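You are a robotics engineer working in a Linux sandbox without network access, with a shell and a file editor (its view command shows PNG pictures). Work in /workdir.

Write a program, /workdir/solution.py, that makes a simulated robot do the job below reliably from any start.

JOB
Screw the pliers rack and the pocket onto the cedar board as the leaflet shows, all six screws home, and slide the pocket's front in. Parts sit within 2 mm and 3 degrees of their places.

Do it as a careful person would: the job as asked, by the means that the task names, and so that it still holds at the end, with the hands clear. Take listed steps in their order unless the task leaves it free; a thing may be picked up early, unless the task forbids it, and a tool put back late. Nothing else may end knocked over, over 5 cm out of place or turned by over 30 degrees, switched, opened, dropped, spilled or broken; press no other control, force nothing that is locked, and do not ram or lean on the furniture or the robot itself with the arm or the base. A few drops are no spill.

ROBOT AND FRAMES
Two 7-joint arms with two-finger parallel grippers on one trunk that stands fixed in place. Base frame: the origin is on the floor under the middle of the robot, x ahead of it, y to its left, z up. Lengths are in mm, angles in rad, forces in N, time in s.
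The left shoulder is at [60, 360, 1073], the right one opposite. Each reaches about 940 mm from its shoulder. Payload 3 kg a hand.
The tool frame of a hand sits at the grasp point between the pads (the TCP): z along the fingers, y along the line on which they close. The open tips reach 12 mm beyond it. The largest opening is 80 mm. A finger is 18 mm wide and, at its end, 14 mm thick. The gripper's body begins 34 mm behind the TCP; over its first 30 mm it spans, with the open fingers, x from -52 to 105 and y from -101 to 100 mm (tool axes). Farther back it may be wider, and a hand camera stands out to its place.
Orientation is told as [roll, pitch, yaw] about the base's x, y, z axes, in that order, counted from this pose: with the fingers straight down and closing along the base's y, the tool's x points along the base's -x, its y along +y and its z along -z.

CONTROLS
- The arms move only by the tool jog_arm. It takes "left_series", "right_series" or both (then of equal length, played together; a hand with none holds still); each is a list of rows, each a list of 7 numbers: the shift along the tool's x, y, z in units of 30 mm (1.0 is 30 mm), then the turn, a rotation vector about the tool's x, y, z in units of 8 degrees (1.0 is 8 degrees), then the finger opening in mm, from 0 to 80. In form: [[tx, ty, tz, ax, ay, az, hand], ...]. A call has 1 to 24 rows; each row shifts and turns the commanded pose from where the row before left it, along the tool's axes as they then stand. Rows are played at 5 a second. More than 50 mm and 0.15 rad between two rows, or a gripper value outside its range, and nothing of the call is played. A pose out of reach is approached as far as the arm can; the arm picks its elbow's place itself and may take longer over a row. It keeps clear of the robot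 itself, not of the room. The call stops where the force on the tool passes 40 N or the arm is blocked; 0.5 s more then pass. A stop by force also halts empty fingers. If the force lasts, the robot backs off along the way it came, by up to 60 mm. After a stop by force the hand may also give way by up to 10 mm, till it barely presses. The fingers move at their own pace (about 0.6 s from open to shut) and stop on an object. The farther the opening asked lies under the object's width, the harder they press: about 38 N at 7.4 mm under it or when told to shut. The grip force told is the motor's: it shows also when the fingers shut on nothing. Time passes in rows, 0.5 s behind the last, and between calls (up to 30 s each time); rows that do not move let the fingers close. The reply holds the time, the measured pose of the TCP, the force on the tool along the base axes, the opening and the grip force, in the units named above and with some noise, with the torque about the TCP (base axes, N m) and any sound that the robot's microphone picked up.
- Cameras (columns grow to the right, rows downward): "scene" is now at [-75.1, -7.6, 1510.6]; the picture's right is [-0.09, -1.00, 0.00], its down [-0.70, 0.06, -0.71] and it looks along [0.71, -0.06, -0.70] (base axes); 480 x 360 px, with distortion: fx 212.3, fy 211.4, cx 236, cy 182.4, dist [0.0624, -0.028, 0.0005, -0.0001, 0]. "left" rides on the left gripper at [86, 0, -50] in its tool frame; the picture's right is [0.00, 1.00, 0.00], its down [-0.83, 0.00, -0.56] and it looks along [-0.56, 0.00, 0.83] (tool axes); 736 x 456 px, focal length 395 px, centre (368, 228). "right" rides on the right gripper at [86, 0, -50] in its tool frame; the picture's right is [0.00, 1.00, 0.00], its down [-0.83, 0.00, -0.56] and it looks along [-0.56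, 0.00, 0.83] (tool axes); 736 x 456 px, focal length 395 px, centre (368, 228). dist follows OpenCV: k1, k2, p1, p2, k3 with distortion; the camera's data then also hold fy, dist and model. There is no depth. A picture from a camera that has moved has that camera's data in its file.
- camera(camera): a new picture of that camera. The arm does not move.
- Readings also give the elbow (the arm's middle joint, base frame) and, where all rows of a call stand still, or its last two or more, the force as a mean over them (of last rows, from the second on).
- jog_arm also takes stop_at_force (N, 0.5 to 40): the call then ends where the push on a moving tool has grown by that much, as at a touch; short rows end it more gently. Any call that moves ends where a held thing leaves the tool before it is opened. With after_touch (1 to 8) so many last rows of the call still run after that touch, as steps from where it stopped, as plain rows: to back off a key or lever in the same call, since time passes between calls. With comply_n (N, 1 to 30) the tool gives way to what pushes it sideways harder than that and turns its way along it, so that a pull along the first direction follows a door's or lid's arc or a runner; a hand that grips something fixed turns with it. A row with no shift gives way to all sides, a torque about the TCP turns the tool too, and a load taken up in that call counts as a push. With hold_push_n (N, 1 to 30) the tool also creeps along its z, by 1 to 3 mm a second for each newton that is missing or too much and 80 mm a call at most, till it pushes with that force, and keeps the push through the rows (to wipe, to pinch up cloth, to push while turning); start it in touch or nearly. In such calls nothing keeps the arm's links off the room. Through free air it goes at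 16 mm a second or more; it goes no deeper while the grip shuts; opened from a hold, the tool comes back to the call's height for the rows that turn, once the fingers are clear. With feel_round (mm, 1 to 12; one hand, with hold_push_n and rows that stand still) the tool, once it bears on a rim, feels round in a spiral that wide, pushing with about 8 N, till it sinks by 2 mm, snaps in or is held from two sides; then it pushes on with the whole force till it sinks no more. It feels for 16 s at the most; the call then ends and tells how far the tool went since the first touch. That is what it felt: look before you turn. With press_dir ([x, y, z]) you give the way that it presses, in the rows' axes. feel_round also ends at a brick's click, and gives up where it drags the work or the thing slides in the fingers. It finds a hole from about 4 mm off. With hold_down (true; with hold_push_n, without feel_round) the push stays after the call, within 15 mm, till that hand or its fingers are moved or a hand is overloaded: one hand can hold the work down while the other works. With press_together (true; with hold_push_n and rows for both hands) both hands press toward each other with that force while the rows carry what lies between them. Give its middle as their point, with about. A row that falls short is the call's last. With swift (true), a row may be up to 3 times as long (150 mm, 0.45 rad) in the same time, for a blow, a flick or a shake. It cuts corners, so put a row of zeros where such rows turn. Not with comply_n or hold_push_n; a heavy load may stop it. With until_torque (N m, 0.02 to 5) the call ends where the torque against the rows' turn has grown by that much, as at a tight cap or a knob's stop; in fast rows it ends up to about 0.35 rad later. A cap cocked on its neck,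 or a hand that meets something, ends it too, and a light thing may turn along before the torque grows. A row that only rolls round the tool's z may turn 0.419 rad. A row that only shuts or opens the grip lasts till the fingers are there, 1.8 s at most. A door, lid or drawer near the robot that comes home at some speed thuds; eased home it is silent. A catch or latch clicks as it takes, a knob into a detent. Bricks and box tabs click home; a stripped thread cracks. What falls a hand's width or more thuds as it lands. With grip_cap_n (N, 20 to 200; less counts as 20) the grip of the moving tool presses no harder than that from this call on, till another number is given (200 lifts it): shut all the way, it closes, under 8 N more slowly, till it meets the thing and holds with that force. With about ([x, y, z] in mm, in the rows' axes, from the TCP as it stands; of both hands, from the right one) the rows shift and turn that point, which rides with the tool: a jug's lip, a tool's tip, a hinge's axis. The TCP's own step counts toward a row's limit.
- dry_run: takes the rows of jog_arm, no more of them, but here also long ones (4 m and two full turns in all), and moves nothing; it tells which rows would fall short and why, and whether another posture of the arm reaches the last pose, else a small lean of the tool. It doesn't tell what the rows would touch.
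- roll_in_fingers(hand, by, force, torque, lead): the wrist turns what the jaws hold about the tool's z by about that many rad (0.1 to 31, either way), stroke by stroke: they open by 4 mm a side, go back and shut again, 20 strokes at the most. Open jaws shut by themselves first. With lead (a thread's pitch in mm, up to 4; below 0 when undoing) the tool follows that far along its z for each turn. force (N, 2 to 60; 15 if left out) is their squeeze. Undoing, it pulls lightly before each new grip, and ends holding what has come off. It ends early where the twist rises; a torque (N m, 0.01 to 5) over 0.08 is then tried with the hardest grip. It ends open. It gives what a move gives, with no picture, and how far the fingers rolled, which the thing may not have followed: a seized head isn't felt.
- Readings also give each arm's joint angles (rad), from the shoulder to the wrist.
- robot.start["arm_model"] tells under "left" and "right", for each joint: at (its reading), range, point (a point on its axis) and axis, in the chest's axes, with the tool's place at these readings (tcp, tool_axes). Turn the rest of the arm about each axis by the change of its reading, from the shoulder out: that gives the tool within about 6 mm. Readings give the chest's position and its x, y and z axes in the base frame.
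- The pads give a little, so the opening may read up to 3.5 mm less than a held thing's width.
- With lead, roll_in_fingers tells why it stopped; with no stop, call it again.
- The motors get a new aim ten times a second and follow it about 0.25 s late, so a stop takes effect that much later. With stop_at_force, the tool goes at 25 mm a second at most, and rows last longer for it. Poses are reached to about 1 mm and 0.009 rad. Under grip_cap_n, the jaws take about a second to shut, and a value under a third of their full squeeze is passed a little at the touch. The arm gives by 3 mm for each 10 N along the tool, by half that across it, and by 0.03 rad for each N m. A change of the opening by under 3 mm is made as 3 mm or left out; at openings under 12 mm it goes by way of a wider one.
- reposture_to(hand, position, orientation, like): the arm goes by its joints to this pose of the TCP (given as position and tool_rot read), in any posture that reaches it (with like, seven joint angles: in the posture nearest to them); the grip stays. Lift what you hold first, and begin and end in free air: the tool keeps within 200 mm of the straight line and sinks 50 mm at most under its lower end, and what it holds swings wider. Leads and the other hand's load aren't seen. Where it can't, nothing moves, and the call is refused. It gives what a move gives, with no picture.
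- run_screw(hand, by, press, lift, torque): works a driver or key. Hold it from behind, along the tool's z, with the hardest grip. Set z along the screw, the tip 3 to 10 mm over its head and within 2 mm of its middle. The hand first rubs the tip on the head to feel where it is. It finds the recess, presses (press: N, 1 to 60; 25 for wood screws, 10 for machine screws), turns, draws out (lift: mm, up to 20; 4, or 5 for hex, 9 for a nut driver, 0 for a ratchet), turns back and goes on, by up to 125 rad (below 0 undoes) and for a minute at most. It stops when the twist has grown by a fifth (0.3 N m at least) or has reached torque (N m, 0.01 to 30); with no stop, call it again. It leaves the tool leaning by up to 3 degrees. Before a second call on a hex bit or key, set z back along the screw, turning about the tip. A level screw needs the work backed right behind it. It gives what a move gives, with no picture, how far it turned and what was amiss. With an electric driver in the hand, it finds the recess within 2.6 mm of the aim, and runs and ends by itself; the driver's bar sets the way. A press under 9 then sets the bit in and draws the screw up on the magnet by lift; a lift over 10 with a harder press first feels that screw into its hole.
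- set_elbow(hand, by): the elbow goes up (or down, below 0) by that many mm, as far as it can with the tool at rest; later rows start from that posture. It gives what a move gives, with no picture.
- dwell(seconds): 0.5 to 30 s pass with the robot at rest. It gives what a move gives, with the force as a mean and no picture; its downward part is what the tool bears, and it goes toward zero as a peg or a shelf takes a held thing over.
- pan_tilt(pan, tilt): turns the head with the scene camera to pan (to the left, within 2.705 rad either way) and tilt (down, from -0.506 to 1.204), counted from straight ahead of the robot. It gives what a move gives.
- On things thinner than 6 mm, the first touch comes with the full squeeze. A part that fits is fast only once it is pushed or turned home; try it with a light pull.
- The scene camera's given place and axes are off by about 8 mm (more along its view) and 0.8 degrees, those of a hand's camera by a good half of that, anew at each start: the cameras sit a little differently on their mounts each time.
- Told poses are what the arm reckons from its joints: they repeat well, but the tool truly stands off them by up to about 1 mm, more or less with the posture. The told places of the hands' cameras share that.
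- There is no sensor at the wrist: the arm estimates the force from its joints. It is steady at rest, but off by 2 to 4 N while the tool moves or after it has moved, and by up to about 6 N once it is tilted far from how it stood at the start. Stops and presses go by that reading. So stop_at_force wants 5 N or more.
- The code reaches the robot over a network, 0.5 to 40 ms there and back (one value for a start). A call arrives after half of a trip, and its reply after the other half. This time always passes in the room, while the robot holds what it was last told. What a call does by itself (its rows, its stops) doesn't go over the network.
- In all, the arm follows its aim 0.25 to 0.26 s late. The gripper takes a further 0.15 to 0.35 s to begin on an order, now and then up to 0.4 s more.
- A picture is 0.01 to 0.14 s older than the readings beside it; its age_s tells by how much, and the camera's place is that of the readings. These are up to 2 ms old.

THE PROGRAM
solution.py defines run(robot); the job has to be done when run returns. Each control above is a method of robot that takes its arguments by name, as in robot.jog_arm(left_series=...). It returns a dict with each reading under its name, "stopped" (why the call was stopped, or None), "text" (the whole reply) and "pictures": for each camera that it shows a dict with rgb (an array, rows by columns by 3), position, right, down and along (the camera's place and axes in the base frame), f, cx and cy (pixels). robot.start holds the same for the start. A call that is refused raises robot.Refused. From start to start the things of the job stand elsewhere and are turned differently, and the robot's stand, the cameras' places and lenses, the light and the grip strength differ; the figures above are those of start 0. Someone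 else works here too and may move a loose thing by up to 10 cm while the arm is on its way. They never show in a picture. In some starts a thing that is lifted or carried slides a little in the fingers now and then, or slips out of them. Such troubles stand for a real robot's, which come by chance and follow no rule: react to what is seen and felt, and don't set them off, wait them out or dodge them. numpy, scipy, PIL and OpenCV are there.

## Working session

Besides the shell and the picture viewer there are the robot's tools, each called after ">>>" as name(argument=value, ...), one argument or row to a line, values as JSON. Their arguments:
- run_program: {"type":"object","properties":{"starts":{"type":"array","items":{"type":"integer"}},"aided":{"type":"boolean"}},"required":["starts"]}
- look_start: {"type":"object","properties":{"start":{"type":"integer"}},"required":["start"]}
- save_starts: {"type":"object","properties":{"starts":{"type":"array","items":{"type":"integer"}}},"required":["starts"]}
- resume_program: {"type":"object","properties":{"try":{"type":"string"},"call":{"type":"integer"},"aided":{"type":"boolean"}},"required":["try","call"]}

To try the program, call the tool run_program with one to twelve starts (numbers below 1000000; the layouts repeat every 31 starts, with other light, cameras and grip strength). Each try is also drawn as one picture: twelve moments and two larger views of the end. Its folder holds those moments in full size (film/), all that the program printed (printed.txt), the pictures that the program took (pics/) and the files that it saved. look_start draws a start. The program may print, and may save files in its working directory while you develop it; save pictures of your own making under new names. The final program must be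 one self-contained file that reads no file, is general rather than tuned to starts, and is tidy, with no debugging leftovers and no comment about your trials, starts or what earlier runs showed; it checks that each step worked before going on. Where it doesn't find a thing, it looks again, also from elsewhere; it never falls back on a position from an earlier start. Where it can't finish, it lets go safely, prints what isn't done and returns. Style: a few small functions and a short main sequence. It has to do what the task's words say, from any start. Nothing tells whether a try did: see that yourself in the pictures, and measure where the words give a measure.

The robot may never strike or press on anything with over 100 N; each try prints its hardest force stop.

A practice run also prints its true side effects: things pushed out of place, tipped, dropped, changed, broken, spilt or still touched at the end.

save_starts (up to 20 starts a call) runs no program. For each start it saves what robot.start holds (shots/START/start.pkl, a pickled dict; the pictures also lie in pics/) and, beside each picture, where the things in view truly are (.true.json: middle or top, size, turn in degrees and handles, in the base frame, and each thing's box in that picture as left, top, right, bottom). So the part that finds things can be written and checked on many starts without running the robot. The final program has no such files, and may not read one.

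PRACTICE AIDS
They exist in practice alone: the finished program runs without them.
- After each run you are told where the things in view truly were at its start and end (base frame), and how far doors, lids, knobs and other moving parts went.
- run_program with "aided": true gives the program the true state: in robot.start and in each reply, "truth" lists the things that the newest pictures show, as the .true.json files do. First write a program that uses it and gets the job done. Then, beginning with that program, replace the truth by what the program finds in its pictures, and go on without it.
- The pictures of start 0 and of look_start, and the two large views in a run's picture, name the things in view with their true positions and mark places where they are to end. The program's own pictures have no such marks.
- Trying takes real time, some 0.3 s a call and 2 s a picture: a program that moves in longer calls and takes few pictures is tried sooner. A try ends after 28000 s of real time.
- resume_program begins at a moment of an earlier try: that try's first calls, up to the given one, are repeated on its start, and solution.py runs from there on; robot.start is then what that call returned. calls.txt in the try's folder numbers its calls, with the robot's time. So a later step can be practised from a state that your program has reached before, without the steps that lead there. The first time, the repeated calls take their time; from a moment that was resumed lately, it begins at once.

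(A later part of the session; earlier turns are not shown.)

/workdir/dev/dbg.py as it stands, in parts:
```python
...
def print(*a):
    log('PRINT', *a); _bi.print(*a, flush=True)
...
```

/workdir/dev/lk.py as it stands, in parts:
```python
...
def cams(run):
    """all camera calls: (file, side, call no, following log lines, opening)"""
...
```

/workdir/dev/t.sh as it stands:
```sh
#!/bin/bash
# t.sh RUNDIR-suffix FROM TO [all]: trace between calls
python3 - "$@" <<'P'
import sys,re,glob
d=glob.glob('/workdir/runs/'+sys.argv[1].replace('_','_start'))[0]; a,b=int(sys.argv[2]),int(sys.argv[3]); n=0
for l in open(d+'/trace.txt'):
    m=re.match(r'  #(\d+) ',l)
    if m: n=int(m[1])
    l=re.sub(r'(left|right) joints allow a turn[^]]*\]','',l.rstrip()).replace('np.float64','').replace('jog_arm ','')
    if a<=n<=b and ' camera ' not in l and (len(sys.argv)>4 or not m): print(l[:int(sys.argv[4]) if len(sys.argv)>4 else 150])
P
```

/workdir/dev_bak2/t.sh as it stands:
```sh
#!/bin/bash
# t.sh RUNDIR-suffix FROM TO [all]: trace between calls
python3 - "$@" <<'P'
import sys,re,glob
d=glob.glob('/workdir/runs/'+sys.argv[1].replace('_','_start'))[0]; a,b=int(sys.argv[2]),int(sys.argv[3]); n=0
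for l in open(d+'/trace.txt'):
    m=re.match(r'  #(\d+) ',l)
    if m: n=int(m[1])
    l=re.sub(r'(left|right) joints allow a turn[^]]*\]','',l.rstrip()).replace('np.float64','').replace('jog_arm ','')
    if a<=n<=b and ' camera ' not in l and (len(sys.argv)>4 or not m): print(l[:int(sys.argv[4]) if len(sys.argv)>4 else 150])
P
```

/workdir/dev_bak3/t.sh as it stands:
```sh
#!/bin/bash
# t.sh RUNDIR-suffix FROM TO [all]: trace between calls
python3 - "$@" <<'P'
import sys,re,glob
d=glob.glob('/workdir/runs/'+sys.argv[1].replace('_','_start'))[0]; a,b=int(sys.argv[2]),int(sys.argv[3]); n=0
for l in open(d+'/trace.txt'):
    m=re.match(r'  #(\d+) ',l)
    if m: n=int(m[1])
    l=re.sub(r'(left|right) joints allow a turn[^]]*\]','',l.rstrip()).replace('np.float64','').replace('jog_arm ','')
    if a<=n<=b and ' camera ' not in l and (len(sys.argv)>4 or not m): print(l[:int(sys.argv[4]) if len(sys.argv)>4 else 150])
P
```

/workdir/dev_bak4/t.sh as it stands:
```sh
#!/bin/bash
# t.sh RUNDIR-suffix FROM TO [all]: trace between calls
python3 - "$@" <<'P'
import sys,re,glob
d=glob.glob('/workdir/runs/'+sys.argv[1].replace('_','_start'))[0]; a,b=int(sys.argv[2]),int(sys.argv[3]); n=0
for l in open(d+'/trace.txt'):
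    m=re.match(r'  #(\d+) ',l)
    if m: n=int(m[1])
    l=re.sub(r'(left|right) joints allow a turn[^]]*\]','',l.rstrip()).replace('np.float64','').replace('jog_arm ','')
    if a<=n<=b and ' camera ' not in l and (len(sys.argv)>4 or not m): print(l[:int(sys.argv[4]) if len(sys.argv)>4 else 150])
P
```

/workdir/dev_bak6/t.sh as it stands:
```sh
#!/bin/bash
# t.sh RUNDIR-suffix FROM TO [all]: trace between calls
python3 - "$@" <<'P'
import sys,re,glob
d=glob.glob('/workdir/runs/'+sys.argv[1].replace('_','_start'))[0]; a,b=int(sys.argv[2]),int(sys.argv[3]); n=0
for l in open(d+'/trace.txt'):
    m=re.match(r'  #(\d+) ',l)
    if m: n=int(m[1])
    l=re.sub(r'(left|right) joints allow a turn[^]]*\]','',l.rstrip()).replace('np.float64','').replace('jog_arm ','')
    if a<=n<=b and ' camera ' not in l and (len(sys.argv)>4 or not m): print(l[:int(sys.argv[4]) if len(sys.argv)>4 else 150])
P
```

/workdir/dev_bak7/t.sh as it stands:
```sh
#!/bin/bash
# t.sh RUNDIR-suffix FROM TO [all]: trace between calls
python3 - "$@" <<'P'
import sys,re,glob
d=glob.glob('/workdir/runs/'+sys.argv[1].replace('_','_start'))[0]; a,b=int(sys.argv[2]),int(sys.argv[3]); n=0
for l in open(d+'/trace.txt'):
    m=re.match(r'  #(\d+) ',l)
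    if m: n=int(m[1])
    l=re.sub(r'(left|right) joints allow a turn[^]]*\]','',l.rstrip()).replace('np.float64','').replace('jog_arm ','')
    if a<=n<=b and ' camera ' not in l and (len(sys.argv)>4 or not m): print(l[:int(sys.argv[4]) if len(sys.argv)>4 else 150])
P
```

View /workdir/pics/m.png

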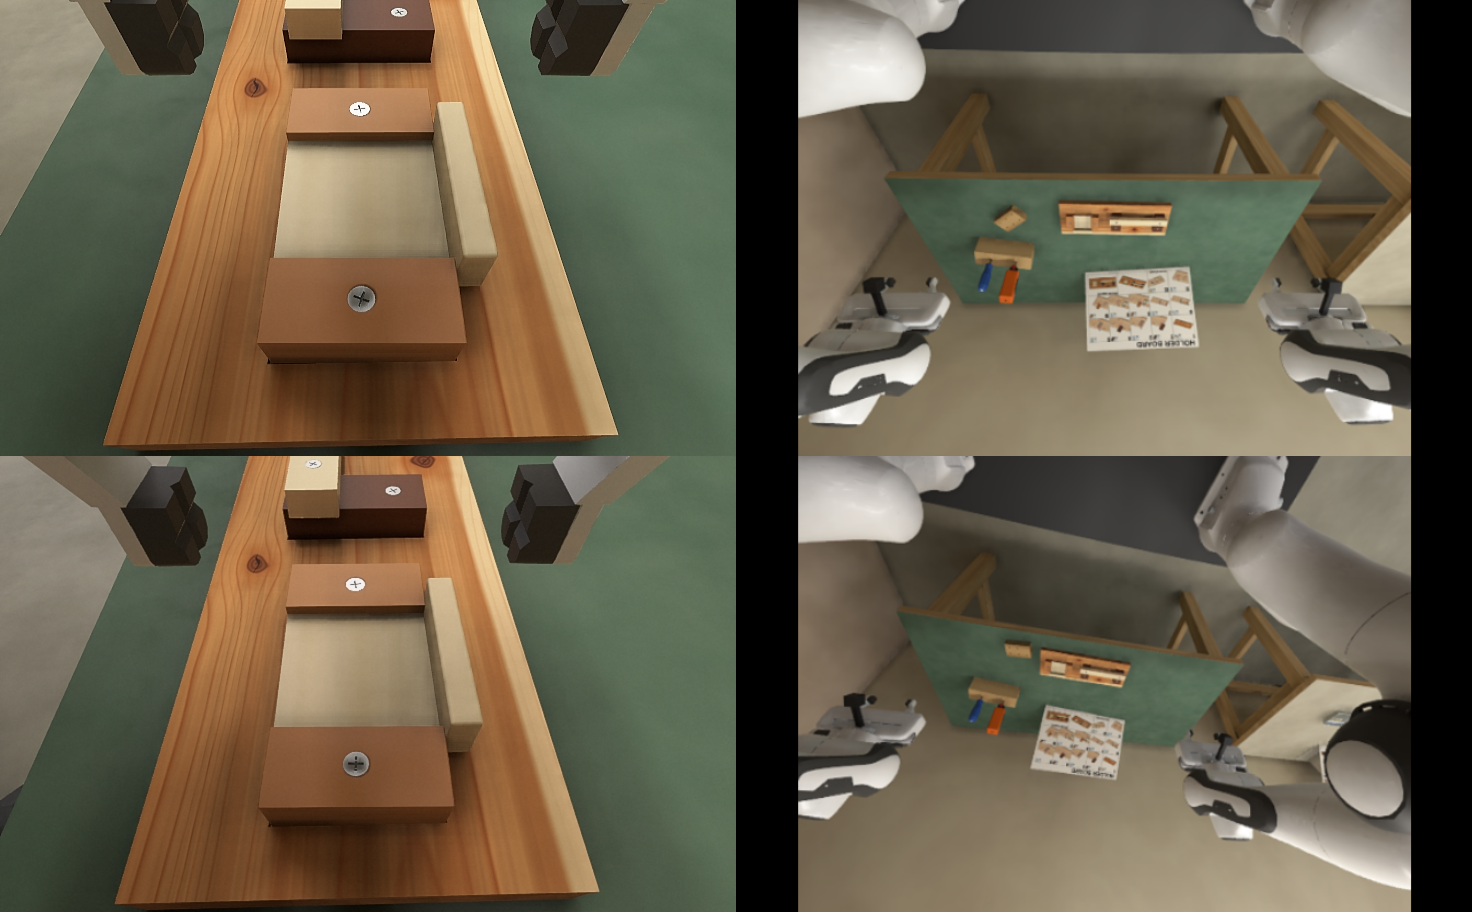

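```bash
cd /workdir; dev/t.sh 049_179 84 150 330 | grep -v '^confirm \(walnut\|spacer\|grooved\|pocket\|pliers\|tool\|screw\)' | cut -c1-330 | grep -v settle | head -70
```

```text
  #84 {'left': 4, 'right': 4, 'hold_push_n': 10} t=139.4 | [752.5, 106.3, 772.0] [0.0, -0.002, 0.105] F[-3.3, 0.2, 10.2] T[-0.05, -0.02, -0.02] o0.0 g31.8 J[0.4, 1.0, -0.1, 1.3, 0.1, 0.8, 0.4] | [778.3, -153.7, 771.2] [0.0, -0.002, 0.101] F[-4.8, -2.5, 10.8] T[0.26, -0.05, 0.06] o0.0 g33.8 J[0.2, 1.0, 0.1, 1.2, -0.1, 0.9, 0.2]  
  #85 {'left': 21, 'right': 21, 'hold_push_n': 10} t=144.2 | [608.7, 185.1, 771.7] [-0.003, -0.012, 0.073] F[4.2, -3.2, 10.8] T[0.11, 0.01, 0.05] o0.0 g32.4 J[0.4, 0.6, -0.1, 2.1, 0.1, 0.4, 0.3] | [627.0, -75.8, 771.2] [0.004, -0.012, 0.065] F[2.8, -3.4, 9.8] T[0.28, 0.01, -0.23] o0.0 g33.7 J[0.4, 0.7, 0.1, 1.9, -0.1, 0.6, 0.5] 
  #86 {'left': 5, 'right': 5} t=145.7 | [607.6, 186.5, 886.1] [0.0, -0.004, 0.073] F[1.5, 0.6, -1.2] T[0.0, 0.12, -0.12] o0.0 g31.9 J[0.4, 0.3, -0.1, 2.1, 0.1, 0.7, 0.3] | [625.2, -75.1, 885.9] [0.004, -0.004, 0.068] F[-0.7, -2.0, -1.0] T[0.38, -0.2, -0.11] o0.0 g34.0 J[0.4, 0.5, 0.1, 1.9, -0.1, 0.8, 0.4]  
  #87 {'right': 14} t=149.0 | [560.5, -448.8, 1081.4] [-0.005, 0.005, 0.004] F[0.0, -1.2, -1.2] T[0.23, 0.07, -0.01] o0.0 g33.9 J[0.0, -0.1, -0.2, 2.2, -0.0, 1.1, -0.2] 
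  #88 {'left': 8} t=151.1 | [558.6, 32.4, 980.6] [-0.005, 0.004, 0.072] F[0.3, 0.2, -0.2] T[-0.04, 0.08, 0.0] o0.0 g31.4 J[0.6, 0.2, -0.0, 2.0, 0.0, 0.9, 0.6] 
confirm board [693.5, 28.3, 741.6, -85.97] [0.49 0.   0.97 0.85]
lane [693.5, 28.3, 741.6, -85.97, 0.0, 0.0] [670.0, 40.0, 741.6, -86.0, 0.0, 0.0] 18.213601286912535
  #90 {'left': 4} t=153.5 | [582.5, 21.5, 980.2] [0.004, 0.005, 0.066] F[-0.3, 0.0, -1.1] T[-0.11, -0.07, -0.01] o0.0 g32.0 J[0.6, 0.3, -0.0, 1.9, 0.0, 0.9, 0.6] 
confirm board [693.5, 28.2, 741.7, -86.02] [0.13 0.   0.96 0.84]
  #92 {'left': 12, 'right': 12} t=156.7 | [627.7, 173.9, 922.5] [0.001, 0.005, 0.073] F[-0.1, -0.2, 0.4] T[0.1, 0.01, 0.06] o0.0 g31.5 J[0.4, 0.3, -0.1, 2.0, 0.0, 0.8, 0.4] | [649.0, -87.3, 922.8] [0.004, -0.005, 0.068] F[-1.2, -1.8, 0.4] T[0.21, -0.21, -0.07] o0.0 g34.3 J[0.3, 0.5, 0.1, 1.8, -0.1, 0.9, 0.4]  
  #93 {'left': 7, 'right': 7} t=158.7 | [629.2, 174.2, 792.2] [0.002, -0.002, 0.064] F[0.2, -1.7, -0.4] T[0.25, -0.14, 0.04] o0.0 g31.5 J[0.4, 0.6, -0.1, 2.0, 0.1, 0.5, 0.3] | [647.4, -87.3, 793.1] [-0.005, -0.004, 0.068] F[-0.5, -0.3, 0.6] T[0.14, -0.12, -0.04] o0.0 g33.5 J[0.4, 0.7, 0.1, 1.8, -0.1, 0.6, 0.4]  
  #94 {'left': 5, 'right': 5} t=160.2 | [629.6, 174.1, 775.3] [0.002, -0.002, 0.074] F[0.4, -0.4, -0.9] T[0.14, 0.01, 0.14] o0.0 g32.1 J[0.4, 0.6, -0.1, 2.0, 0.1, 0.5, 0.3] | [646.9, -87.2, 774.7] [0.004, 0.004, 0.074] F[0.1, -1.4, 0.6] T[0.33, 0.06, 0.16] o0.0 g33.9 J[0.4, 0.7, 0.1, 1.8, -0.1, 0.6, 0.4]  
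  #95 {'left': 4, 'right': 4, 'hold_push_n': 10} t=161.2 | [629.7, 174.5, 772.1] [0.002, -0.002, 0.074] F[0.8, -0.5, -0.9] T[-0.09, 0.12, 0.08] o9.9 g0.0 J[0.4, 0.6, -0.1, 2.0, 0.1, 0.5, 0.3] | [647.1, -87.5, 771.7] [0.004, 0.004, 0.074] F[0.1, -1.8, 0.3] T[0.44, 0.06, 0.13] o0.0 g33.1 J[0.4, 0.7, 0.1, 1.8, -0.1, 0.6, 0.4]   sto
PRINT Trying to get ready: the hands were stopped: stopped in row 3 (left hand): the force on the tool passed its limit at 40 N (the readings are from after the stop); the commanded pose is now the measured one.
STATE 95
=== STEP get ready
  #96 {'left': 3} t=162.7 | [629.4, 173.7, 771.9] [0.0, -0.002, 0.074] F[0.7, -1.1, -1.0] T[0.04, 0.06, 0.07] o20.2 g0.0 J[0.4, 0.6, -0.1, 2.0, 0.1, 0.5, 0.3]  stops so far: 1, the hardest at 40 N
  #97 {'left': 8} t=164.8 | [629.1, 174.2, 869.4] [0.0, -0.002, 0.074] F[-1.3, 0.1, -0.6] T[-0.01, -0.15, 0.05] o20.2 g0.1 J[0.4, 0.4, -0.1, 2.0, 0.1, 0.7, 0.4]  stops so far: 1, the hardest at 40 N
  #98 {'right': 3} t=166.3 | [647.0, -87.3, 771.6] [0.004, 0.004, 0.074] F[-0.2, -2.1, 0.2] T[0.47, 0.02, 0.12] o9.9 g0.2 J[0.4, 0.7, 0.1, 1.8, -0.1, 0.6, 0.4]  stops so far: 1, the hardest at 40 N
  #99 {'right': 8} t=168.4 | [646.3, -87.1, 870.0] [0.004, 0.004, 0.074] F[-1.4, -0.7, -1.4] T[0.15, 0.01, -0.01] o9.9 g0.0 J[0.3, 0.6, 0.1, 1.8, -0.1, 0.8, 0.4]  stops so far: 1, the hardest at 40 N
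  #100 {'left': 7, 'right': 7} t=170.3 | [560.3, 139.4, 1080.8] [0.0, 0.002, 0.0] F[0.0, -0.3, 0.4] T[0.04, 0.09, 0.06] o20.2 g0.0 J[0.5, -0.0, -0.0, 2.1, 0.0, 1.1, 0.4] | [559.7, -139.9, 1080.2] [0.002, -0.002, -0.002] F[-0.5, -0.7, -1.2] T[0.18, -0.08, -0.08] o9.9 g0.1 J[0.3, -0.0, 0.1, 2.1, 0.0, 1.1, 0.4]   stops so far: 1, t
confirm board [693.3, 27.6, 742.3, -85.91] [0.86 0.   0.94 0.86]
lane [693.3, 27.6, 742.3, -85.91, 0.0, 0.0] [670.0, 40.0, 742.3, -86.0, 0.0, 0.0] 18.04285187386904
  #103 {'right': 11} t=173.7 | [561.2, -450.3, 1080.8] [-0.004, 0.009, 0.002] F[-0.5, -0.6, -0.4] T[0.13, -0.01, -0.02] o9.9 g0.0 J[0.0, -0.1, -0.2, 2.2, -0.0, 1.1, -0.2]  stops so far: 1, the hardest at 40 N
  #104 {'left': 7} t=175.6 | [581.2, 20.4, 980.3] [0.007, 0.002, 0.066] F[0.2, 0.5, 0.5] T[-0.07, 0.11, -0.06] o20.2 g0.0 J[0.5, 0.3, 0.0, 1.9, -0.0, 0.9, 0.7]  stops so far: 1, the hardest at 40 N
confirm board [693.8, 27.3, 741.9, -85.84] [0.6  0.   0.96 0.86]
  #106 {'left': 12, 'right': 12} t=178.8 | [628.1, 174.1, 922.4] [-0.002, 0.004, 0.072] F[0.5, -0.9, 0.2] T[0.05, -0.05, 0.01] o0.0 g33.5 J[0.4, 0.3, -0.0, 2.0, 0.0, 0.8, 0.4] | [647.8, -87.6, 923.8] [-0.003, -0.007, 0.068] F[-0.6, -1.5, -0.5] T[0.26, -0.07, 0.2] o0.0 g34.1 J[0.4, 0.5, 0.1, 1.8, -0.0, 0.9, 0.4]   stops so far: 1
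  #107 {'left': 7, 'right': 7} t=180.7 | [628.8, 173.2, 794.3] [-0.002, 0.002, 0.072] F[-0.6, -1.2, -0.1] T[0.15, -0.11, 0.12] o0.0 g33.4 J[0.4, 0.6, -0.1, 2.0, 0.1, 0.5, 0.3] | [647.8, -86.9, 793.7] [0.002, -0.002, 0.075] F[-1.8, -0.6, -0.2] T[0.36, -0.2, -0.03] o0.0 g34.4 J[0.4, 0.7, 0.1, 1.8, -0.1, 0.6, 0.4]   stops so far: 1
  #108 {'left': 5, 'right': 5} t=182.3 | [628.3, 173.6, 775.1] [-0.002, 0.002, 0.072] F[-0.4, -0.3, 0.4] T[0.11, 0.02, 0.1] o0.0 g33.4 J[0.4, 0.6, -0.0, 2.0, 0.1, 0.5, 0.3] | [647.5, -88.6, 775.9] [0.002, 0.007, 0.075] F[-1.0, -1.6, 0.4] T[0.36, -0.06, -0.11] o0.0 g33.8 J[0.4, 0.7, 0.1, 1.8, -0.1, 0.6, 0.4]   stops so far: 1, th
  #109 {'left': 4, 'right': 4, 'hold_push_n': 10} t=183.6 | [628.7, 173.3, 771.8] [-0.002, 0.0, 0.072] F[-2.9, 1.2, 10.6] T[0.14, 0.05, 0.07] o0.0 g33.9 J[0.4, 0.6, -0.0, 2.0, 0.1, 0.5, 0.3] | [647.6, -88.3, 771.2] [0.002, 0.002, 0.073] F[-3.2, -2.8, 10.9] T[0.35, -0.01, -0.06] o0.0 g34.0 J[0.4, 0.7, 0.1, 1.8, -0.1, 0.6, 0.4]   
  #110 {'left': 11, 'right': 11, 'hold_push_n': 10} t=186.3 | [607.7, 184.2, 771.7] [-0.005, -0.005, 0.072] F[3.0, -2.9, 9.8] T[0.26, -0.14, -0.03] o0.0 g33.6 J[0.4, 0.6, -0.0, 2.1, 0.1, 0.4, 0.3] | [626.4, -77.1, 771.4] [0.002, -0.002, 0.073] F[2.4, -3.9, 10.8] T[0.21, -0.01, -0.07] o0.0 g34.2 J[0.4, 0.7, 0.1, 1.9, -0.1, 0.6, 0
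  #111 {'left': 5, 'right': 5} t=187.8 | [605.2, 185.0, 886.3] [-0.002, 0.003, 0.072] F[1.0, -1.2, -0.7] T[0.08, 0.0, -0.08] o0.0 g33.4 J[0.4, 0.3, -0.1, 2.1, 0.0, 0.7, 0.4] | [623.8, -75.7, 886.0] [0.002, 0.007, 0.067] F[-1.0, -0.1, -0.1] T[0.12, -0.17, 0.08] o0.0 g34.3 J[0.4, 0.5, 0.1, 1.9, -0.0, 0.8, 0.4]   stops so far: 1, t
  #112 {'right': 14} t=191.1 | [560.1, -450.7, 1079.2] [0.0, -0.002, 0.002] F[-0.3, -1.0, -0.8] T[0.34, 0.07, 0.02] o0.0 g33.9 J[0.0, -0.1, -0.2, 2.2, -0.0, 1.1, -0.2]  stops so far: 1, the hardest at 40 N
  #113 {'left': 8} t=193.2 | [558.2, 33.1, 981.0] [0.002, -0.002, 0.068] F[-0.2, -0.5, -0.4] T[0.19, -0.04, 0.11] o0.0 g33.3 J[0.6, 0.2, 0.0, 2.0, -0.0, 0.9, 0.7]  stops so far: 1, the hardest at 40 N
confirm board [684.7, 32.1, 741.9, -86.16] [0.56 0.   0.97 0.84]
lane [684.7, 32.1, 741.9, -86.16, 0.0, 0.0] [670.0, 40.0, 741.9, -86.0, 0.0, 0.0] 18.151433302378337
  #115 {'left': 4} t=196.0 | [573.1, 25.6, 980.8] [0.0, -0.002, 0.068] F[-0.8, 0.0, -0.4] T[0.04, 0.03, 0.07] o0.0 g33.7 J[0.6, 0.3, 0.0, 1.9, -0.0, 0.9, 0.7]  stops so far: 1, the hardest at 40 N
confirm board [684.5, 32.0, 741.8, -86.15] [0.15 0.   0.97 0.85]
  #117 {'left': 12, 'right': 12} t=199.2 | [621.0, 177.1, 922.0] [0.0, 0.007, 0.068] F[0.5, 1.1, -0.8] T[-0.16, 0.08, 0.09] o0.0 g33.7 J[0.4, 0.3, -0.1, 2.1, 0.0, 0.8, 0.4] | [638.3, -82.6, 923.0] [0.001, -0.002, 0.063] F[-1.0, -2.0, -0.4] T[0.38, -0.1, -0.03] o0.0 g34.3 J[0.4, 0.4, 0.1, 1.8, -0.1, 0.8, 0.4]   stops so far: 1, t
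  #118 {'left': 7, 'right': 7} t=201.2 | [621.4, 178.6, 793.2] [0.0, 0.0, 0.057] F[-0.5, 0.5, -0.9] T[0.04, -0.13, 0.02] o0.0 g33.5 J[0.4, 0.6, -0.0, 2.1, 0.0, 0.5, 0.3] | [639.1, -83.5, 792.9] [0.001, 0.0, 0.072] F[-0.5, -2.0, -0.5] T[0.19, -0.19, -0.08] o0.0 g34.6 J[0.4, 0.7, 0.1, 1.8, -0.1, 0.6, 0.4]   stops so far: 1, the ha
  #119 {'left': 5, 'right': 5} t=202.7 | [620.3, 178.5, 774.3] [0.0, 0.0, 0.068] F[1.0, -0.1, -0.1] T[0.12, -0.01, 0.01] o0.0 g33.2 J[0.4, 0.6, -0.0, 2.0, 0.0, 0.5, 0.4] | [637.9, -83.3, 774.9] [0.002, 0.0, 0.063] F[-1.3, -0.5, 0.6] T[0.12, -0.23, 0.03] o0.0 g34.0 J[0.4, 0.7, 0.1, 1.8, -0.1, 0.6, 0.4]   stops so far: 1, the hard
  #120 {'left': 4, 'right': 4, 'hold_push_n': 10} t=203.6 | [620.2, 178.1, 772.0] [0.0, 0.0, 0.068] F[0.1, -0.7, 0.5] T[0.1, -0.04, -0.07] o9.3 g3.0 J[0.4, 0.6, -0.0, 2.0, 0.0, 0.5, 0.4] | [638.2, -83.5, 771.6] [0.002, 0.0, 0.063] F[-0.9, -0.2, -0.1] T[0.08, -0.19, -0.01] o0.0 g34.5 J[0.4, 0.7, 0.1, 1.8, -0.1, 0.6, 0.4]   stops 
PRINT Trying to get ready: the hands were stopped: stopped in row 3 (left hand): the force on the tool passed its limit at 40 N (the readings are from after the stop); the commanded pose is now the measured one.
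STATE 120
=== STEP get ready
  #121 {'left': 3} t=205.1 | [620.0, 178.0, 771.7] [0.0, 0.0, 0.068] F[0.0, -0.8, 0.4] T[0.12, -0.04, -0.09] o19.2 g0.1 J[0.4, 0.6, -0.0, 2.0, 0.0, 0.5, 0.4]  stops so far: 2, the hardest at 40 N
  #122 {'left': 8} t=207.2 | [620.0, 178.2, 869.8] [0.0, 0.0, 0.066] F[0.9, -0.6, -0.1] T[-0.04, 0.08, -0.23] o19.2 g0.0 J[0.4, 0.4, -0.0, 2.1, 0.0, 0.7, 0.4]  stops so far: 2, the hardest at 40 N
  #123 {'right': 3} t=208.6 | [638.3, -83.6, 771.7] [0.002, 0.0, 0.063] F[-0.8, -0.2, -0.2] T[0.08, -0.19, -0.01] o9.9 g0.1 J[0.4, 0.7, 0.1, 1.8, -0.1, 0.6, 0.4]  stops so far: 2, the hardest at 40 N
  #124 {'right': 8} t=210.7 | [638.2, -83.7, 869.6] [0.002, 0.0, 0.063] F[0.0, -1.4, -1.5] T[0.41, -0.02, -0.06] o9.9 g0.0 J[0.4, 0.5, 0.1, 1.9, -0.1, 0.7, 0.4]  stops so far: 2, the hardest at 40 N
  #125 {'left': 11, 'right': 11} t=213.5 | [560.1, 380.1, 1059.6] [-0.002, 0.002, 0.0] F[-1.2, -0.9, 0.5] T[0.11, -0.12, -0.07] o19.2 g0.0 J[0.2, -0.1, -0.2, 2.2, -0.0, 1.0, -0.0] | [559.8, -379.9, 1060.1] [0.004, -0.003, 0.004] F[-0.2, -0.5, -0.6] T[0.16, -0.03, 0.08] o9.9 g0.1 J[0.0, -0.1, -0.1, 2.2, -0.0, 1.0, -0.0]   stops s
lane [684.5, 32.0, 741.8, -86.15, 0.0, 0.0] [670.0, 40.0, 741.8, -86.0, 0.0, 0.0] 18.18141130050435
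  #128 {'right': 5} t=215.6 | [560.1, -450.3, 1080.3] [-0.005, 0.005, -0.002] F[-0.4, -0.6, -0.7] T[0.41, -0.24, -0.06] o9.9 g0.1 J[-0.0, -0.1, -0.2, 2.2, -0.0, 1.1, -0.2]  stops so far: 2, the hardest at 40 N
  #129 {'left': 13} t=218.7 | [571.9, 25.0, 980.3] [0.003, 0.002, 0.068] F[-0.4, -1.2, -0.1] T[0.22, 0.02, -0.06] o19.2 g0.1 J[0.5, 0.3, 0.1, 1.9, -0.0, 0.9, 0.7]  stops so far: 2, the hardest at 40 N
confirm board [684.7, 31.9, 741.7, -86.16] [0.01 0.   0.97 0.81]
  #131 {'left': 12, 'right': 12} t=221.8 | [620.1, 178.3, 922.4] [0.001, 0.004, 0.068] F[-0.8, 0.0, -0.2] T[0.04, -0.17, -0.02] o0.0 g32.8 J[0.3, 0.3, 0.0, 2.1, -0.0, 0.8, 0.4] | [638.2, -82.1, 923.2] [0.0, 0.002, 0.064] F[-0.7, -1.8, -0.1] T[0.32, -0.09, 0.13] o0.0 g34.2 J[0.3, 0.4, 0.1, 1.8, -0.1, 0.9, 0.4]   stops so far: 2, 
  #132 {'left': 7, 'right': 7} t=223.7 | [620.2, 177.7, 792.7] [0.001, 0.004, 0.068] F[-0.9, -0.7, 0.6] T[-0.02, -0.15, 0.0] o0.0 g32.9 J[0.3, 0.6, 0.0, 2.1, -0.0, 0.5, 0.4] | [638.1, -83.9, 793.4] [0.0, 0.002, 0.068] F[0.1, -0.3, 0.3] T[0.19, 0.0, 0.06] o0.0 g33.8 J[0.4, 0.7, 0.1, 1.8, -0.1, 0.6, 0.4]   stops so far: 2, the har
  #133 {'left': 5, 'right': 5} t=225.2 | [621.0, 178.5, 774.6] [-0.004, 0.0, 0.066] F[0.1, -0.7, 1.3] T[-0.07, -0.02, 0.09] o0.0 g33.0 J[0.3, 0.6, 0.0, 2.0, -0.0, 0.5, 0.4] | [638.4, -83.6, 774.4] [0.0, 0.002, 0.068] F[-0.1, -1.4, 1.0] T[0.22, -0.02, 0.04] o0.0 g34.3 J[0.4, 0.7, 0.1, 1.8, -0.1, 0.6, 0.4]   stops so far: 2, the h
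  #134 {'left': 4, 'right': 4, 'hold_push_n': 10} t=226.5 | [621.3, 178.5, 771.8] [-0.004, -0.002, 0.066] F[-2.5, 0.1, 9.9] T[-0.04, 0.07, 0.13] o0.0 g32.9 J[0.3, 0.6, 0.0, 2.0, -0.0, 0.5, 0.4] | [638.9, -83.3, 771.4] [0.002, -0.002, 0.068] F[-4.1, -3.6, 10.7] T[0.15, -0.09, 0.01] o0.0 g33.6 J[0.4, 0.7, 0.1, 1.8, -0.1, 0.6, 0.4]
  #135 {'left': 11, 'right': 11, 'hold_push_n': 10} t=229.2 | [608.6, 185.0, 771.8] [-0.007, -0.005, 0.066] F[1.2, -0.7, 12.3] T[0.02, 0.06, 0.06] o0.0 g32.3 J[0.3, 0.6, 0.0, 2.1, -0.0, 0.4, 0.4] | [625.9, -76.3, 771.5] [0.0, -0.004, 0.068] F[0.5, -5.8, 10.0] T[0.21, -0.04, 0.01] o0.0 g34.3 J[0.4, 0.7, 0.1, 1.9, -0.1, 0.6, 0.5] 
  #136 {'left': 5, 'right': 5} t=230.7 | [605.9, 186.5, 885.9] [-0.003, -0.002, 0.066] F[0.2, 0.9, -1.1] T[-0.07, -0.06, -0.09] o0.0 g32.4 J[0.3, 0.3, 0.0, 2.1, -0.0, 0.7, 0.4] | [623.6, -75.8, 885.6] [0.002, 0.0, 0.068] F[-1.0, -0.9, -0.5] T[0.2, -0.07, 0.07] o0.0 g33.7 J[0.4, 0.5, 0.1, 1.9, -0.1, 0.8, 0.4]   stops so far: 2, t
  #137 {'right': 14} t=234.1 | [560.8, -450.2, 1079.3] [0.0, 0.0, 0.003] F[-1.1, -0.3, -0.8] T[0.07, 0.0, -0.07] o0.0 g34.2 J[-0.0, -0.1, -0.1, 2.2, -0.0, 1.1, -0.2]  stops so far: 2, the hardest at 40 N
  #138 {'left': 8} t=236.2 | [558.8, 32.5, 980.9] [-0.002, -0.002, 0.07] F[-0.9, -0.6, -0.5] T[0.03, 0.07, 0.04] o0.0 g32.5 J[0.5, 0.2, 0.1, 2.0, -0.0, 0.9, 0.7]  stops so far: 2, the hardest at 40 N
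confirm board [680.3, 34.2, 741.9, -86.12] [0.18 0.   0.98 0.85]
lane [680.3, 34.2, 741.9, -86.12, 0.0, 0.0] [670.0, 40.0, 741.9, -86.0, 0.0, 0.0] 18.147178597927336
  #140 {'left': 4} t=238.9 | [568.4, 28.0, 981.2] [-0.002, 0.007, 0.07] F[-0.2, -0.9, -0.5] T[-0.05, 0.1, -0.01] o0.0 g33.5 J[0.5, 0.3, 0.1, 1.9, -0.0, 0.9, 0.7]  stops so far: 2, the hardest at 40 N
confirm board [680.4, 34.3, 741.9, -86.11] [0.03 0.   0.97 0.86]
  #142 {'left': 12, 'right': 12} t=242.2 | [616.8, 180.0, 922.2] [-0.002, 0.007, 0.07] F[0.4, -1.4, 0.0] T[0.15, -0.05, 0.09] o0.0 g32.7 J[0.3, 0.3, 0.0, 2.1, -0.0, 0.8, 0.4] | [634.1, -80.4, 924.2] [-0.003, -0.002, 0.068] F[-0.1, -1.1, 0.8] T[0.25, -0.11, 0.1] o0.0 g33.9 J[0.3, 0.4, 0.1, 1.9, -0.1, 0.8, 0.4]   stops so far: 2, 
  #143 {'left': 7, 'right': 7} t=244.1 | [616.4, 180.9, 792.9] [0.007, 0.0, 0.061] F[-0.5, -0.4, -1.4] T[-0.01, -0.1, 0.06] o0.0 g32.7 J[0.3, 0.6, 0.0, 2.1, -0.0, 0.5, 0.4] | [634.2, -81.4, 792.6] [0.005, 0.0, 0.068] F[-0.7, -2.4, 0.3] T[0.31, -0.07, -0.03] o0.0 g33.6 J[0.3, 0.7, 0.1, 1.9, -0.1, 0.6, 0.5]   stops so far: 2, the 
  #144 {'left': 5, 'right': 5} t=245.6 | [616.6, 180.4, 774.9] [-0.002, 0.0, 0.07] F[-0.2, -0.4, -1.1] T[0.11, -0.05, 0.03] o0.0 g32.5 J[0.3, 0.6, 0.0, 2.1, -0.0, 0.5, 0.4] | [634.3, -81.2, 774.6] [-0.004, 0.0, 0.068] F[-0.4, -1.7, 0.6] T[0.39, -0.05, 0.08] o0.0 g33.9 J[0.4, 0.7, 0.1, 1.8, -0.1, 0.6, 0.5]   stops so far: 2, the 
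  #145 {'left': 4, 'right': 4, 'hold_push_n': 10} t=246.9 | [617.2, 179.9, 771.7] [-0.002, -0.002, 0.07] F[-4.7, 1.2, 11.4] T[0.07, 0.04, -0.02] o0.0 g32.9 J[0.3, 0.6, 0.0, 2.1, -0.0, 0.5, 0.4] | [634.5, -80.9, 771.2] [-0.004, -0.002, 0.068] F[-2.7, -3.3, 10.2] T[0.4, -0.01, 0.12] o0.0 g34.2 J[0.4, 0.7, 0.1, 1.8, -0.1, 0.6, 0.5]
```

```bash
cd /workdir; python3 - <<'E'
import glob,re,numpy as np
for d in sorted(glob.glob('runs/04[389]_*')):
    L=open(d+'/trace.txt').read().split('\n'); out=[]; lane=None; dragged=False
    for l in L:
        if l.startswith('lane'):
            a,b=[np.array(eval(x)) for x in re.findall(r'\[.*?\]',l)[:2]]; lane=(a,b); dragged=False
        elif lane and "'left'" in l and "'right'" in l and 'hold_push' in l and "'left': 4," not in l:
            dragged=True; F=[eval(x) for x in re.findall(r'F(\[.*?\])',l)]
        elif dragged and l.startswith('confirm board'):
            p=np.array(eval(re.search(r'\[.*?\]',l)[0])); a,b=lane
            out.append(f'{np.linalg.norm((b-a)[:2]):.0f}>{np.linalg.norm((b-p)[:2]):.0f} (z{a[2]-740:.1f} f{np.hypot(F[0][0]+F[1][0],F[0][1]+F[1][1]):.0f})'); dragged=False
    print(d[5:8],d[14:],*out)
E
```

```text
Traceback (most recent call last):
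  File "<stdin>", line 11, in <module>
ValueError: operands could not be broadcast together with shapes (6,) (4,) 
```

```bash
cd /workdir; dev/t.sh 049_179 218 404 150 | grep -v '^  #' | grep -v 'settle\|rests\|driving\|^driver\|^heads\|tool block\|screw stand' | head -90
```

```text
confirm board [677.9, 34.6, 740.8, -86.25] [0.37 0.   0.95 0.82]
confirm spacer [668.1, 179.3, 756.8, 3.3] [0.04 0.   0.94 0.43]
moved [ 0.3 -0.3  0.8] local [-145.0, -0.3, 16.0, 89.55, 0.0, 0.0]
STATE 218
=== STEP place the right spacer
confirm spacer [660.0, 380.2, 740.0, 0.42] [0.12 0.   0.48 0.32]
PRINT Trying to place the right spacer: the spacer is not where it was seen.
STATE 221
=== STEP get ready
confirm board [677.9, 35.5, 742.5, -86.22] [1.93 0.   0.92 0.79]
confirm pliers bar [561.6, 416.8, 740.0, -89.82] [1.31 0.   0.9  0.81]
confirm pocket front [806.4, 396.7, 740.0, 158.06] [0.26 0.   0.8  0.89]
confirm grooved block [750.4, 286.2, 740.0, 151.18] [0.45 0.   0.93 0.85]
confirm grooved block [719.2, 461.3, 740.0, -0.12] [0.41 0.01 0.92 0.83]
found spacer [660.3, 380.9, 740.0, 0.43] 1.79
STATE 227
=== STEP place the right spacer
confirm spacer [659.9, 380.3, 740.0, 0.4] [0.69 0.   0.94 0.51]
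holes spacer [3.9 2.2]
confirm spacer [660.1, 380.3, 740.0, 0.39] [0.21 0.   0.49 0.35]
PRINT Trying to place the right spacer: the spacer is not where it was seen.
STATE 233
=== STEP get ready
confirm board [678.1, 34.9, 742.5, -86.26] [0.65 0.   0.95 0.82]
confirm pliers bar [561.6, 415.9, 740.0, -89.8] [0.88 0.   0.97 0.83]
confirm pocket front [806.5, 396.2, 740.0, 157.97] [0.51 0.   0.85 0.91]
confirm grooved block [750.4, 285.9, 740.0, 150.85] [0.36 0.01 0.89 0.88]
confirm grooved block [719.2, 460.9, 740.0, -0.01] [0.38 0.   0.82 0.84]
found spacer [660.1, 380.6, 740.0, 0.36] 1.85
STATE 239
=== STEP place the right spacer
confirm spacer [660.1, 380.3, 740.0, 0.35] [0.32 0.   0.95 0.56]
holes spacer [4.  2.5]
confirm spacer [659.7, 380.3, 740.0, 0.42] [0.46 0.   0.66 0.33]
grasp [1.4, 0.7, 0.0, 0.01, 0.0, 0.0] [0.0, 0.3, -0.2, -0.03, 0.13, 0.05] 0.5
hold spacer [-1.1, -0.4, 1.4, -0.02, -0.16, 0.03] 0.5 1.0
confirm board [680.9, 36.9, 740.2, -86.16] [4.11 0.   0.55 0.56]
PRINT Trying to place the right spacer: the board is not where it was seen.
STATE 252
=== STEP get ready
confirm grooved block [750.8, 286.0, 740.0, 151.06] [0.44 0.   0.93 0.96]
confirm grooved block [719.5, 461.1, 740.0, -0.1] [0.42 0.   0.85 0.92]
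confirm pliers bar [561.0, 415.9, 740.0, -89.96] [0.66 0.   0.83 0.93]
confirm pocket front [805.5, 396.7, 740.0, 157.92] [1.07 0.   0.95 0.95]
found board [678.9, 34.1, 740.0, -86.17] 1.54
put down spacer [640.0, 280.0, 740.0, -0.02, 0.0, 0.0]
hold spacer [0.0, -0.0, 0.0, -0.02, -0.1, 0.03] 1.0 1.0
STATE 269
=== STEP place the right spacer
confirm spacer [641.4, 279.6, 740.0, 0.12] [1.47 0.   0.52 0.39]
grasp [0.6, -1.3, 0.0, -0.16, 0.0, 0.0] [0.4, -0.9, 0.7, -0.19, 0.3, 0.03] 0.62
hold spacer [-1.3, 0.2, 2.1, 0.15, -0.75, 0.1] 0.67 0.73
confirm board [678.2, 34.5, 741.5, -86.19] [1.76 0.   0.67 0.6 ]
proud -1.11 ((1.0188871471108942), (1.1632341983296328))
confirm board [677.8, 34.8, 741.5, -86.15] [0.5  0.   0.97 0.63]
mounted spacer [0.0, -0.0, -0.1, 0.43, -0.04, -0.24] [0.34 0.22 0.95]
STATE 287
=== STEP drive a screw of the right spacer
   aimed [ 0.4 -0.3 -3.3]
   pressed [2.5 0.3 2.6]
confirm board [677.4, 34.6, 740.5, -86.25] [1.11 0.   0.95 0.78]
confirm spacer [676.9, 39.5, 756.5, 4.39] [0.24 0.01 0.96 0.57]
place [-0.2, -0.1, 0.0, 0.64, 0.0, 0.0]
aim error [-1.3 -0.3 -0. ]
screwed [-0.24]
confirm board [677.6, 34.8, 740.3, -86.26] [0.35 0.   0.94 0.77]
confirm spacer [677.1, 39.8, 756.3, 3.31] [0.18 0.02 0.97 0.49]
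moved [ 0.1 -0.2  0.3] local [-5.1, -0.2, 16.0, 89.57, 0.0, 0.0]
STATE 318
=== STEP place the bar
confirm pliers bar [560.9, 418.8, 740.0, -89.98] [2.93 0.   0.68 0.66]
grasp [0.9, 0.3, 0.0, 0.17, 0.0, 0.0] [0.7, -0.1, 0.3, 0.18, 0.11, -0.15] 0.46
PRINT Trying to place the bar: the left hand was stopped (stopped in row 13 (left hand): the held thing left the tool; the commanded pose is now the m
STATE 328
=== STEP get ready
confirm pocket front [806.9, 396.3, 740.0, 158.69] [1.46 0.01 0.87 0.94]
confirm grooved block [750.7, 285.9, 740.0, 151.4] [0.19 0.01 0.83 0.93]
confirm grooved block [719.6, 461.0, 740.0, 0.34] [0.21 0.01 0.79 0.89]
found pliers bar [595.7, 302.9, 740.0, -174.55] 1.78
STATE 334
=== STEP place the bar
confirm pliers bar [597.4, 303.7, 740.0, -174.54] [1.89 0.   0.55 0.66]
grasp [1.3, 1.1, 0.0, -0.12, 0.0, 0.0] [1.4, 0.8, 0.3, 0.21, -0.36, -0.14] 0.43
hold pliers bar [3.7, 0.0, 0.9, -0.03, 0.26, -0.18] 0.4 0.45
confirm board [679.5, 34.9, 740.2, -86.15] [1.89 0.   0.8  0.79]
proud -0.38 ((0.8725291538537949), (0.6283178127936253))
confirm board [678.1, 33.8, 740.7, -86.69] [1.9  0.01 0.66 0.69]
mounted pliers bar [4.8, -0.6, 1.6, 0.45, -0.22, -0.35] [5.11 2.06 1.  ]
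grasp [-0.4, 0.7, -0.0, -0.0, 0.0, 0.0] [-1.4, 0.8, 0.3, -0.4, 0.1, 0.3] 0.52
proud 1.53 ((0.2391852126413931), (1.6195708674673597))
```

```bash
cd /workdir; python3 - <<'E'
import glob,re,numpy as np
for d in sorted(glob.glob('runs/04[389]_*')):
    L=open(d+'/trace.txt').read().split('\n'); out=[]; lane=None; dragged=False
    for l in L:
        if l.startswith('lane'):
            a,b=[np.array(eval(x))[:3] for x in re.findall(r'\[.*?\]',l)[:2]]; lane=(a,b); dragged=False
        elif lane and "'left'" in l and "'right'" in l and 'hold_push' in l and "'left': 4," not in l:
            dragged=True; F=[eval(x) for x in re.findall(r'F(\[.*?\])',l)]
        elif dragged and l.startswith('confirm board'):
            p=np.array(eval(re.search(r'\[.*?\]',l)[0]))[:3]; a,b=lane
            out.append(f'{np.linalg.norm((b-a)[:2]):.0f}>{np.linalg.norm((b-p)[:2]):.0f} (z{a[2]-740:.1f} f{np.hypot(F[0][0]+F[1][0],F[0][1]+F[1][1]):.0f})'); dragged=False
    print(d[5:8],d[14:],*out)
E
cd dev; python3 - <<'E'
from lk import *
run='049_start179'
cs=cams(run)
for c in cs:
    if 218<=c[2]<=404 and c[1]=='left' and c[3] and not c[3][0].startswith('STATE'): print(c[2],[l[:95] for l in c[3] if l.startswith(('confirm spacer','confirm board','hold','mounted','grasp'))])
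E
```

```text
043 155 174>4 (z0.4 f10)
043 156 184>25 (z-0.9 f9) 25>17 (z0.7 f10) 17>13 (z0.7 f9)
043 157 106>18 (z0.6 f9) 18>13 (z-0.2 f6) 13>11 (z0.0 f9)
043 159 220>9 (z2.2 f8)
043 161 160>4 (z0.3 f5)
043 164
043 168 212>3 (z1.1 f8)
043 169 130>12 (z0.4 f6)
048 156 184>29 (z1.4 f7) 29>21 (z0.6 f8) 21>14 (z0.7 f10) 14>11 (z0.7 f7) 11>9 (z0.7 f10) 9>8 (z0.5 f11)
048 157 106>20 (z-0.4 f10) 20>15 (z0.1 f5) 15>10 (z-0.1 f10)
048 159 220>9 (z1.6 f9)
048 169 130>11 (z0.7 f6) 11>9 (z-0.4 f7)
048 171 145>4 (z0.1 f10)
048 172 146>23 (z0.1 f8) 23>17 (z0.9 f9) 17>11 (z0.8 f10)
048 176 98>2 (z0.1 f8)
048 177 142>4 (z-3.3 f7)
048 180 207>5 (z-1.1 f6)
048 182 141>16 (z1.1 f11) 16>13 (z0.6 f8) 13>11 (z0.7 f7)
049 165 190>3 (z0.7 f12)
049 166 118>3 (z0.4 f13)
049 167 125>16 (z0.6 f9) 16>12 (z-0.1 f9) 12>10 (z0.2 f9)
049 170 142>3 (z0.0 f12)
049 173 157>21 (z1.2 f7) 12>10 (z0.8 f5) 10>9 (z0.8 f6)
049 174 98>3 (z-0.1 f7)
049 175 124>8 (z0.2 f12)
049 178 109>3 (z-0.1 f11)
049 179 169>26 (z1.2 f10) 26>17 (z2.3 f9) 17>12 (z1.8 f7) 12>10 (z1.9 f8)
049 180 207>5 (z-1.0 f6)
221 ['confirm spacer [660.0, 380.2, 740.0, 0.42] [0.12 0.   0.48 0.32] ']
231 ['confirm spacer [659.9, 380.3, 740.0, 0.4] [0.69 0.   0.94 0.51] ']
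233 ['confirm spacer [660.1, 380.3, 740.0, 0.39] [0.21 0.   0.49 0.35] ']
242 ['confirm spacer [660.1, 380.3, 740.0, 0.35] [0.32 0.   0.95 0.56] ']
244 ['confirm spacer [659.7, 380.3, 740.0, 0.42] [0.46 0.   0.66 0.33] ']
249 ['grasp [1.4, 0.7, 0.0, 0.01, 0.0, 0.0] [0.0, 0.3, -0.2, -0.03, 0.13, 0.05] 0.5']
252 ['hold spacer [-1.1, -0.4, 1.4, -0.02, -0.16, 0.03] 0.5 1.0', 'confirm board [680.9, 36.9, 740.2, -86.16] [4.11 0.   0.55 0.56] ']
264 ['hold spacer [0.0, -0.0, 0.0, -0.02, -0.1, 0.03] 1.0 1.0']
271 ['confirm spacer [641.4, 279.6, 740.0, 0.12] [1.47 0.   0.52 0.39] ']
277 ['grasp [0.6, -1.3, 0.0, -0.16, 0.0, 0.0] [0.4, -0.9, 0.7, -0.19, 0.3, 0.03] 0.62']
280 ['hold spacer [-1.3, 0.2, 2.1, 0.15, -0.75, 0.1] 0.67 0.73', 'confirm board [678.2, 34.5, 741.5, -86.19] [1.76 0.   0.67 0.6 ] ']
287 ['confirm board [677.8, 34.8, 741.5, -86.15] [0.5  0.   0.97 0.63] ', 'mounted spacer [0.0, -0.0, -0.1, 0.43, -0.04, -0.24] [0.34 0.22 0.95]']
321 []
326 ['grasp [0.9, 0.3, 0.0, 0.17, 0.0, 0.0] [0.7, -0.1, 0.3, 0.18, 0.11, -0.15] 0.46']
337 []
342 ['grasp [1.3, 1.1, 0.0, -0.12, 0.0, 0.0] [1.4, 0.8, 0.3, 0.21, -0.36, -0.14] 0.43']
345 ['hold pliers bar [3.7, 0.0, 0.9, -0.03, 0.26, -0.18] 0.4 0.45', 'confirm board [679.5, 34.9, 740.2, -86.15] [1.89 0.   0.8  0.79] ']
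358 ['confirm board [678.1, 33.8, 740.7, -86.69] [1.9  0.01 0.66 0.69] ', 'mounted pliers bar [4.8, -0.6, 1.6, 0.45, -0.22, -0.35] [5.11 2.06 1.  ]']
363 ['grasp [-0.4, 0.7, -0.0, -0.0, 0.0, 0.0] [-1.4, 0.8, 0.3, -0.4, 0.1, 0.3] 0.52']
371 ['confirm board [677.8, 34.3, 740.9, -86.44] [0.61 0.   0.67 0.63] ', 'mounted pliers bar [-0.4, -1.1, 1.2, 0.04, -0.31, -0.36] [1.21 1.74 0.98]']
377 ['grasp [-0.2, -0.1, 0.0, 0.15, 0.0, 0.0] [-0.2, 0.4, -0.5, 0.37, 0.07, 0.24] 0.94']
388 ['confirm board [677.5, 35.4, 742.1, -86.24] [1.72 0.   0.87 0.55] ', 'mounted pliers bar [-0.6, -4.9, 0.4, -0.91, -0.11, -0.07] [6.39 0.56 0.98]']
393 ['grasp [-0.9, 0.1, 0.0, 0.16, 0.0, 0.0] [-1.0, 0.4, -0.4, 0.15, 0.05, 0.4] 0.68']
403 ['confirm board [677.5, 35.4, 742.0, -86.21] [0.12 0.   0.91 0.71] ', 'mounted pliers bar [0.2, -0.2, 0.2, -0.11, -0.36, 0.02] [0.49 0.8  0.98]']
```

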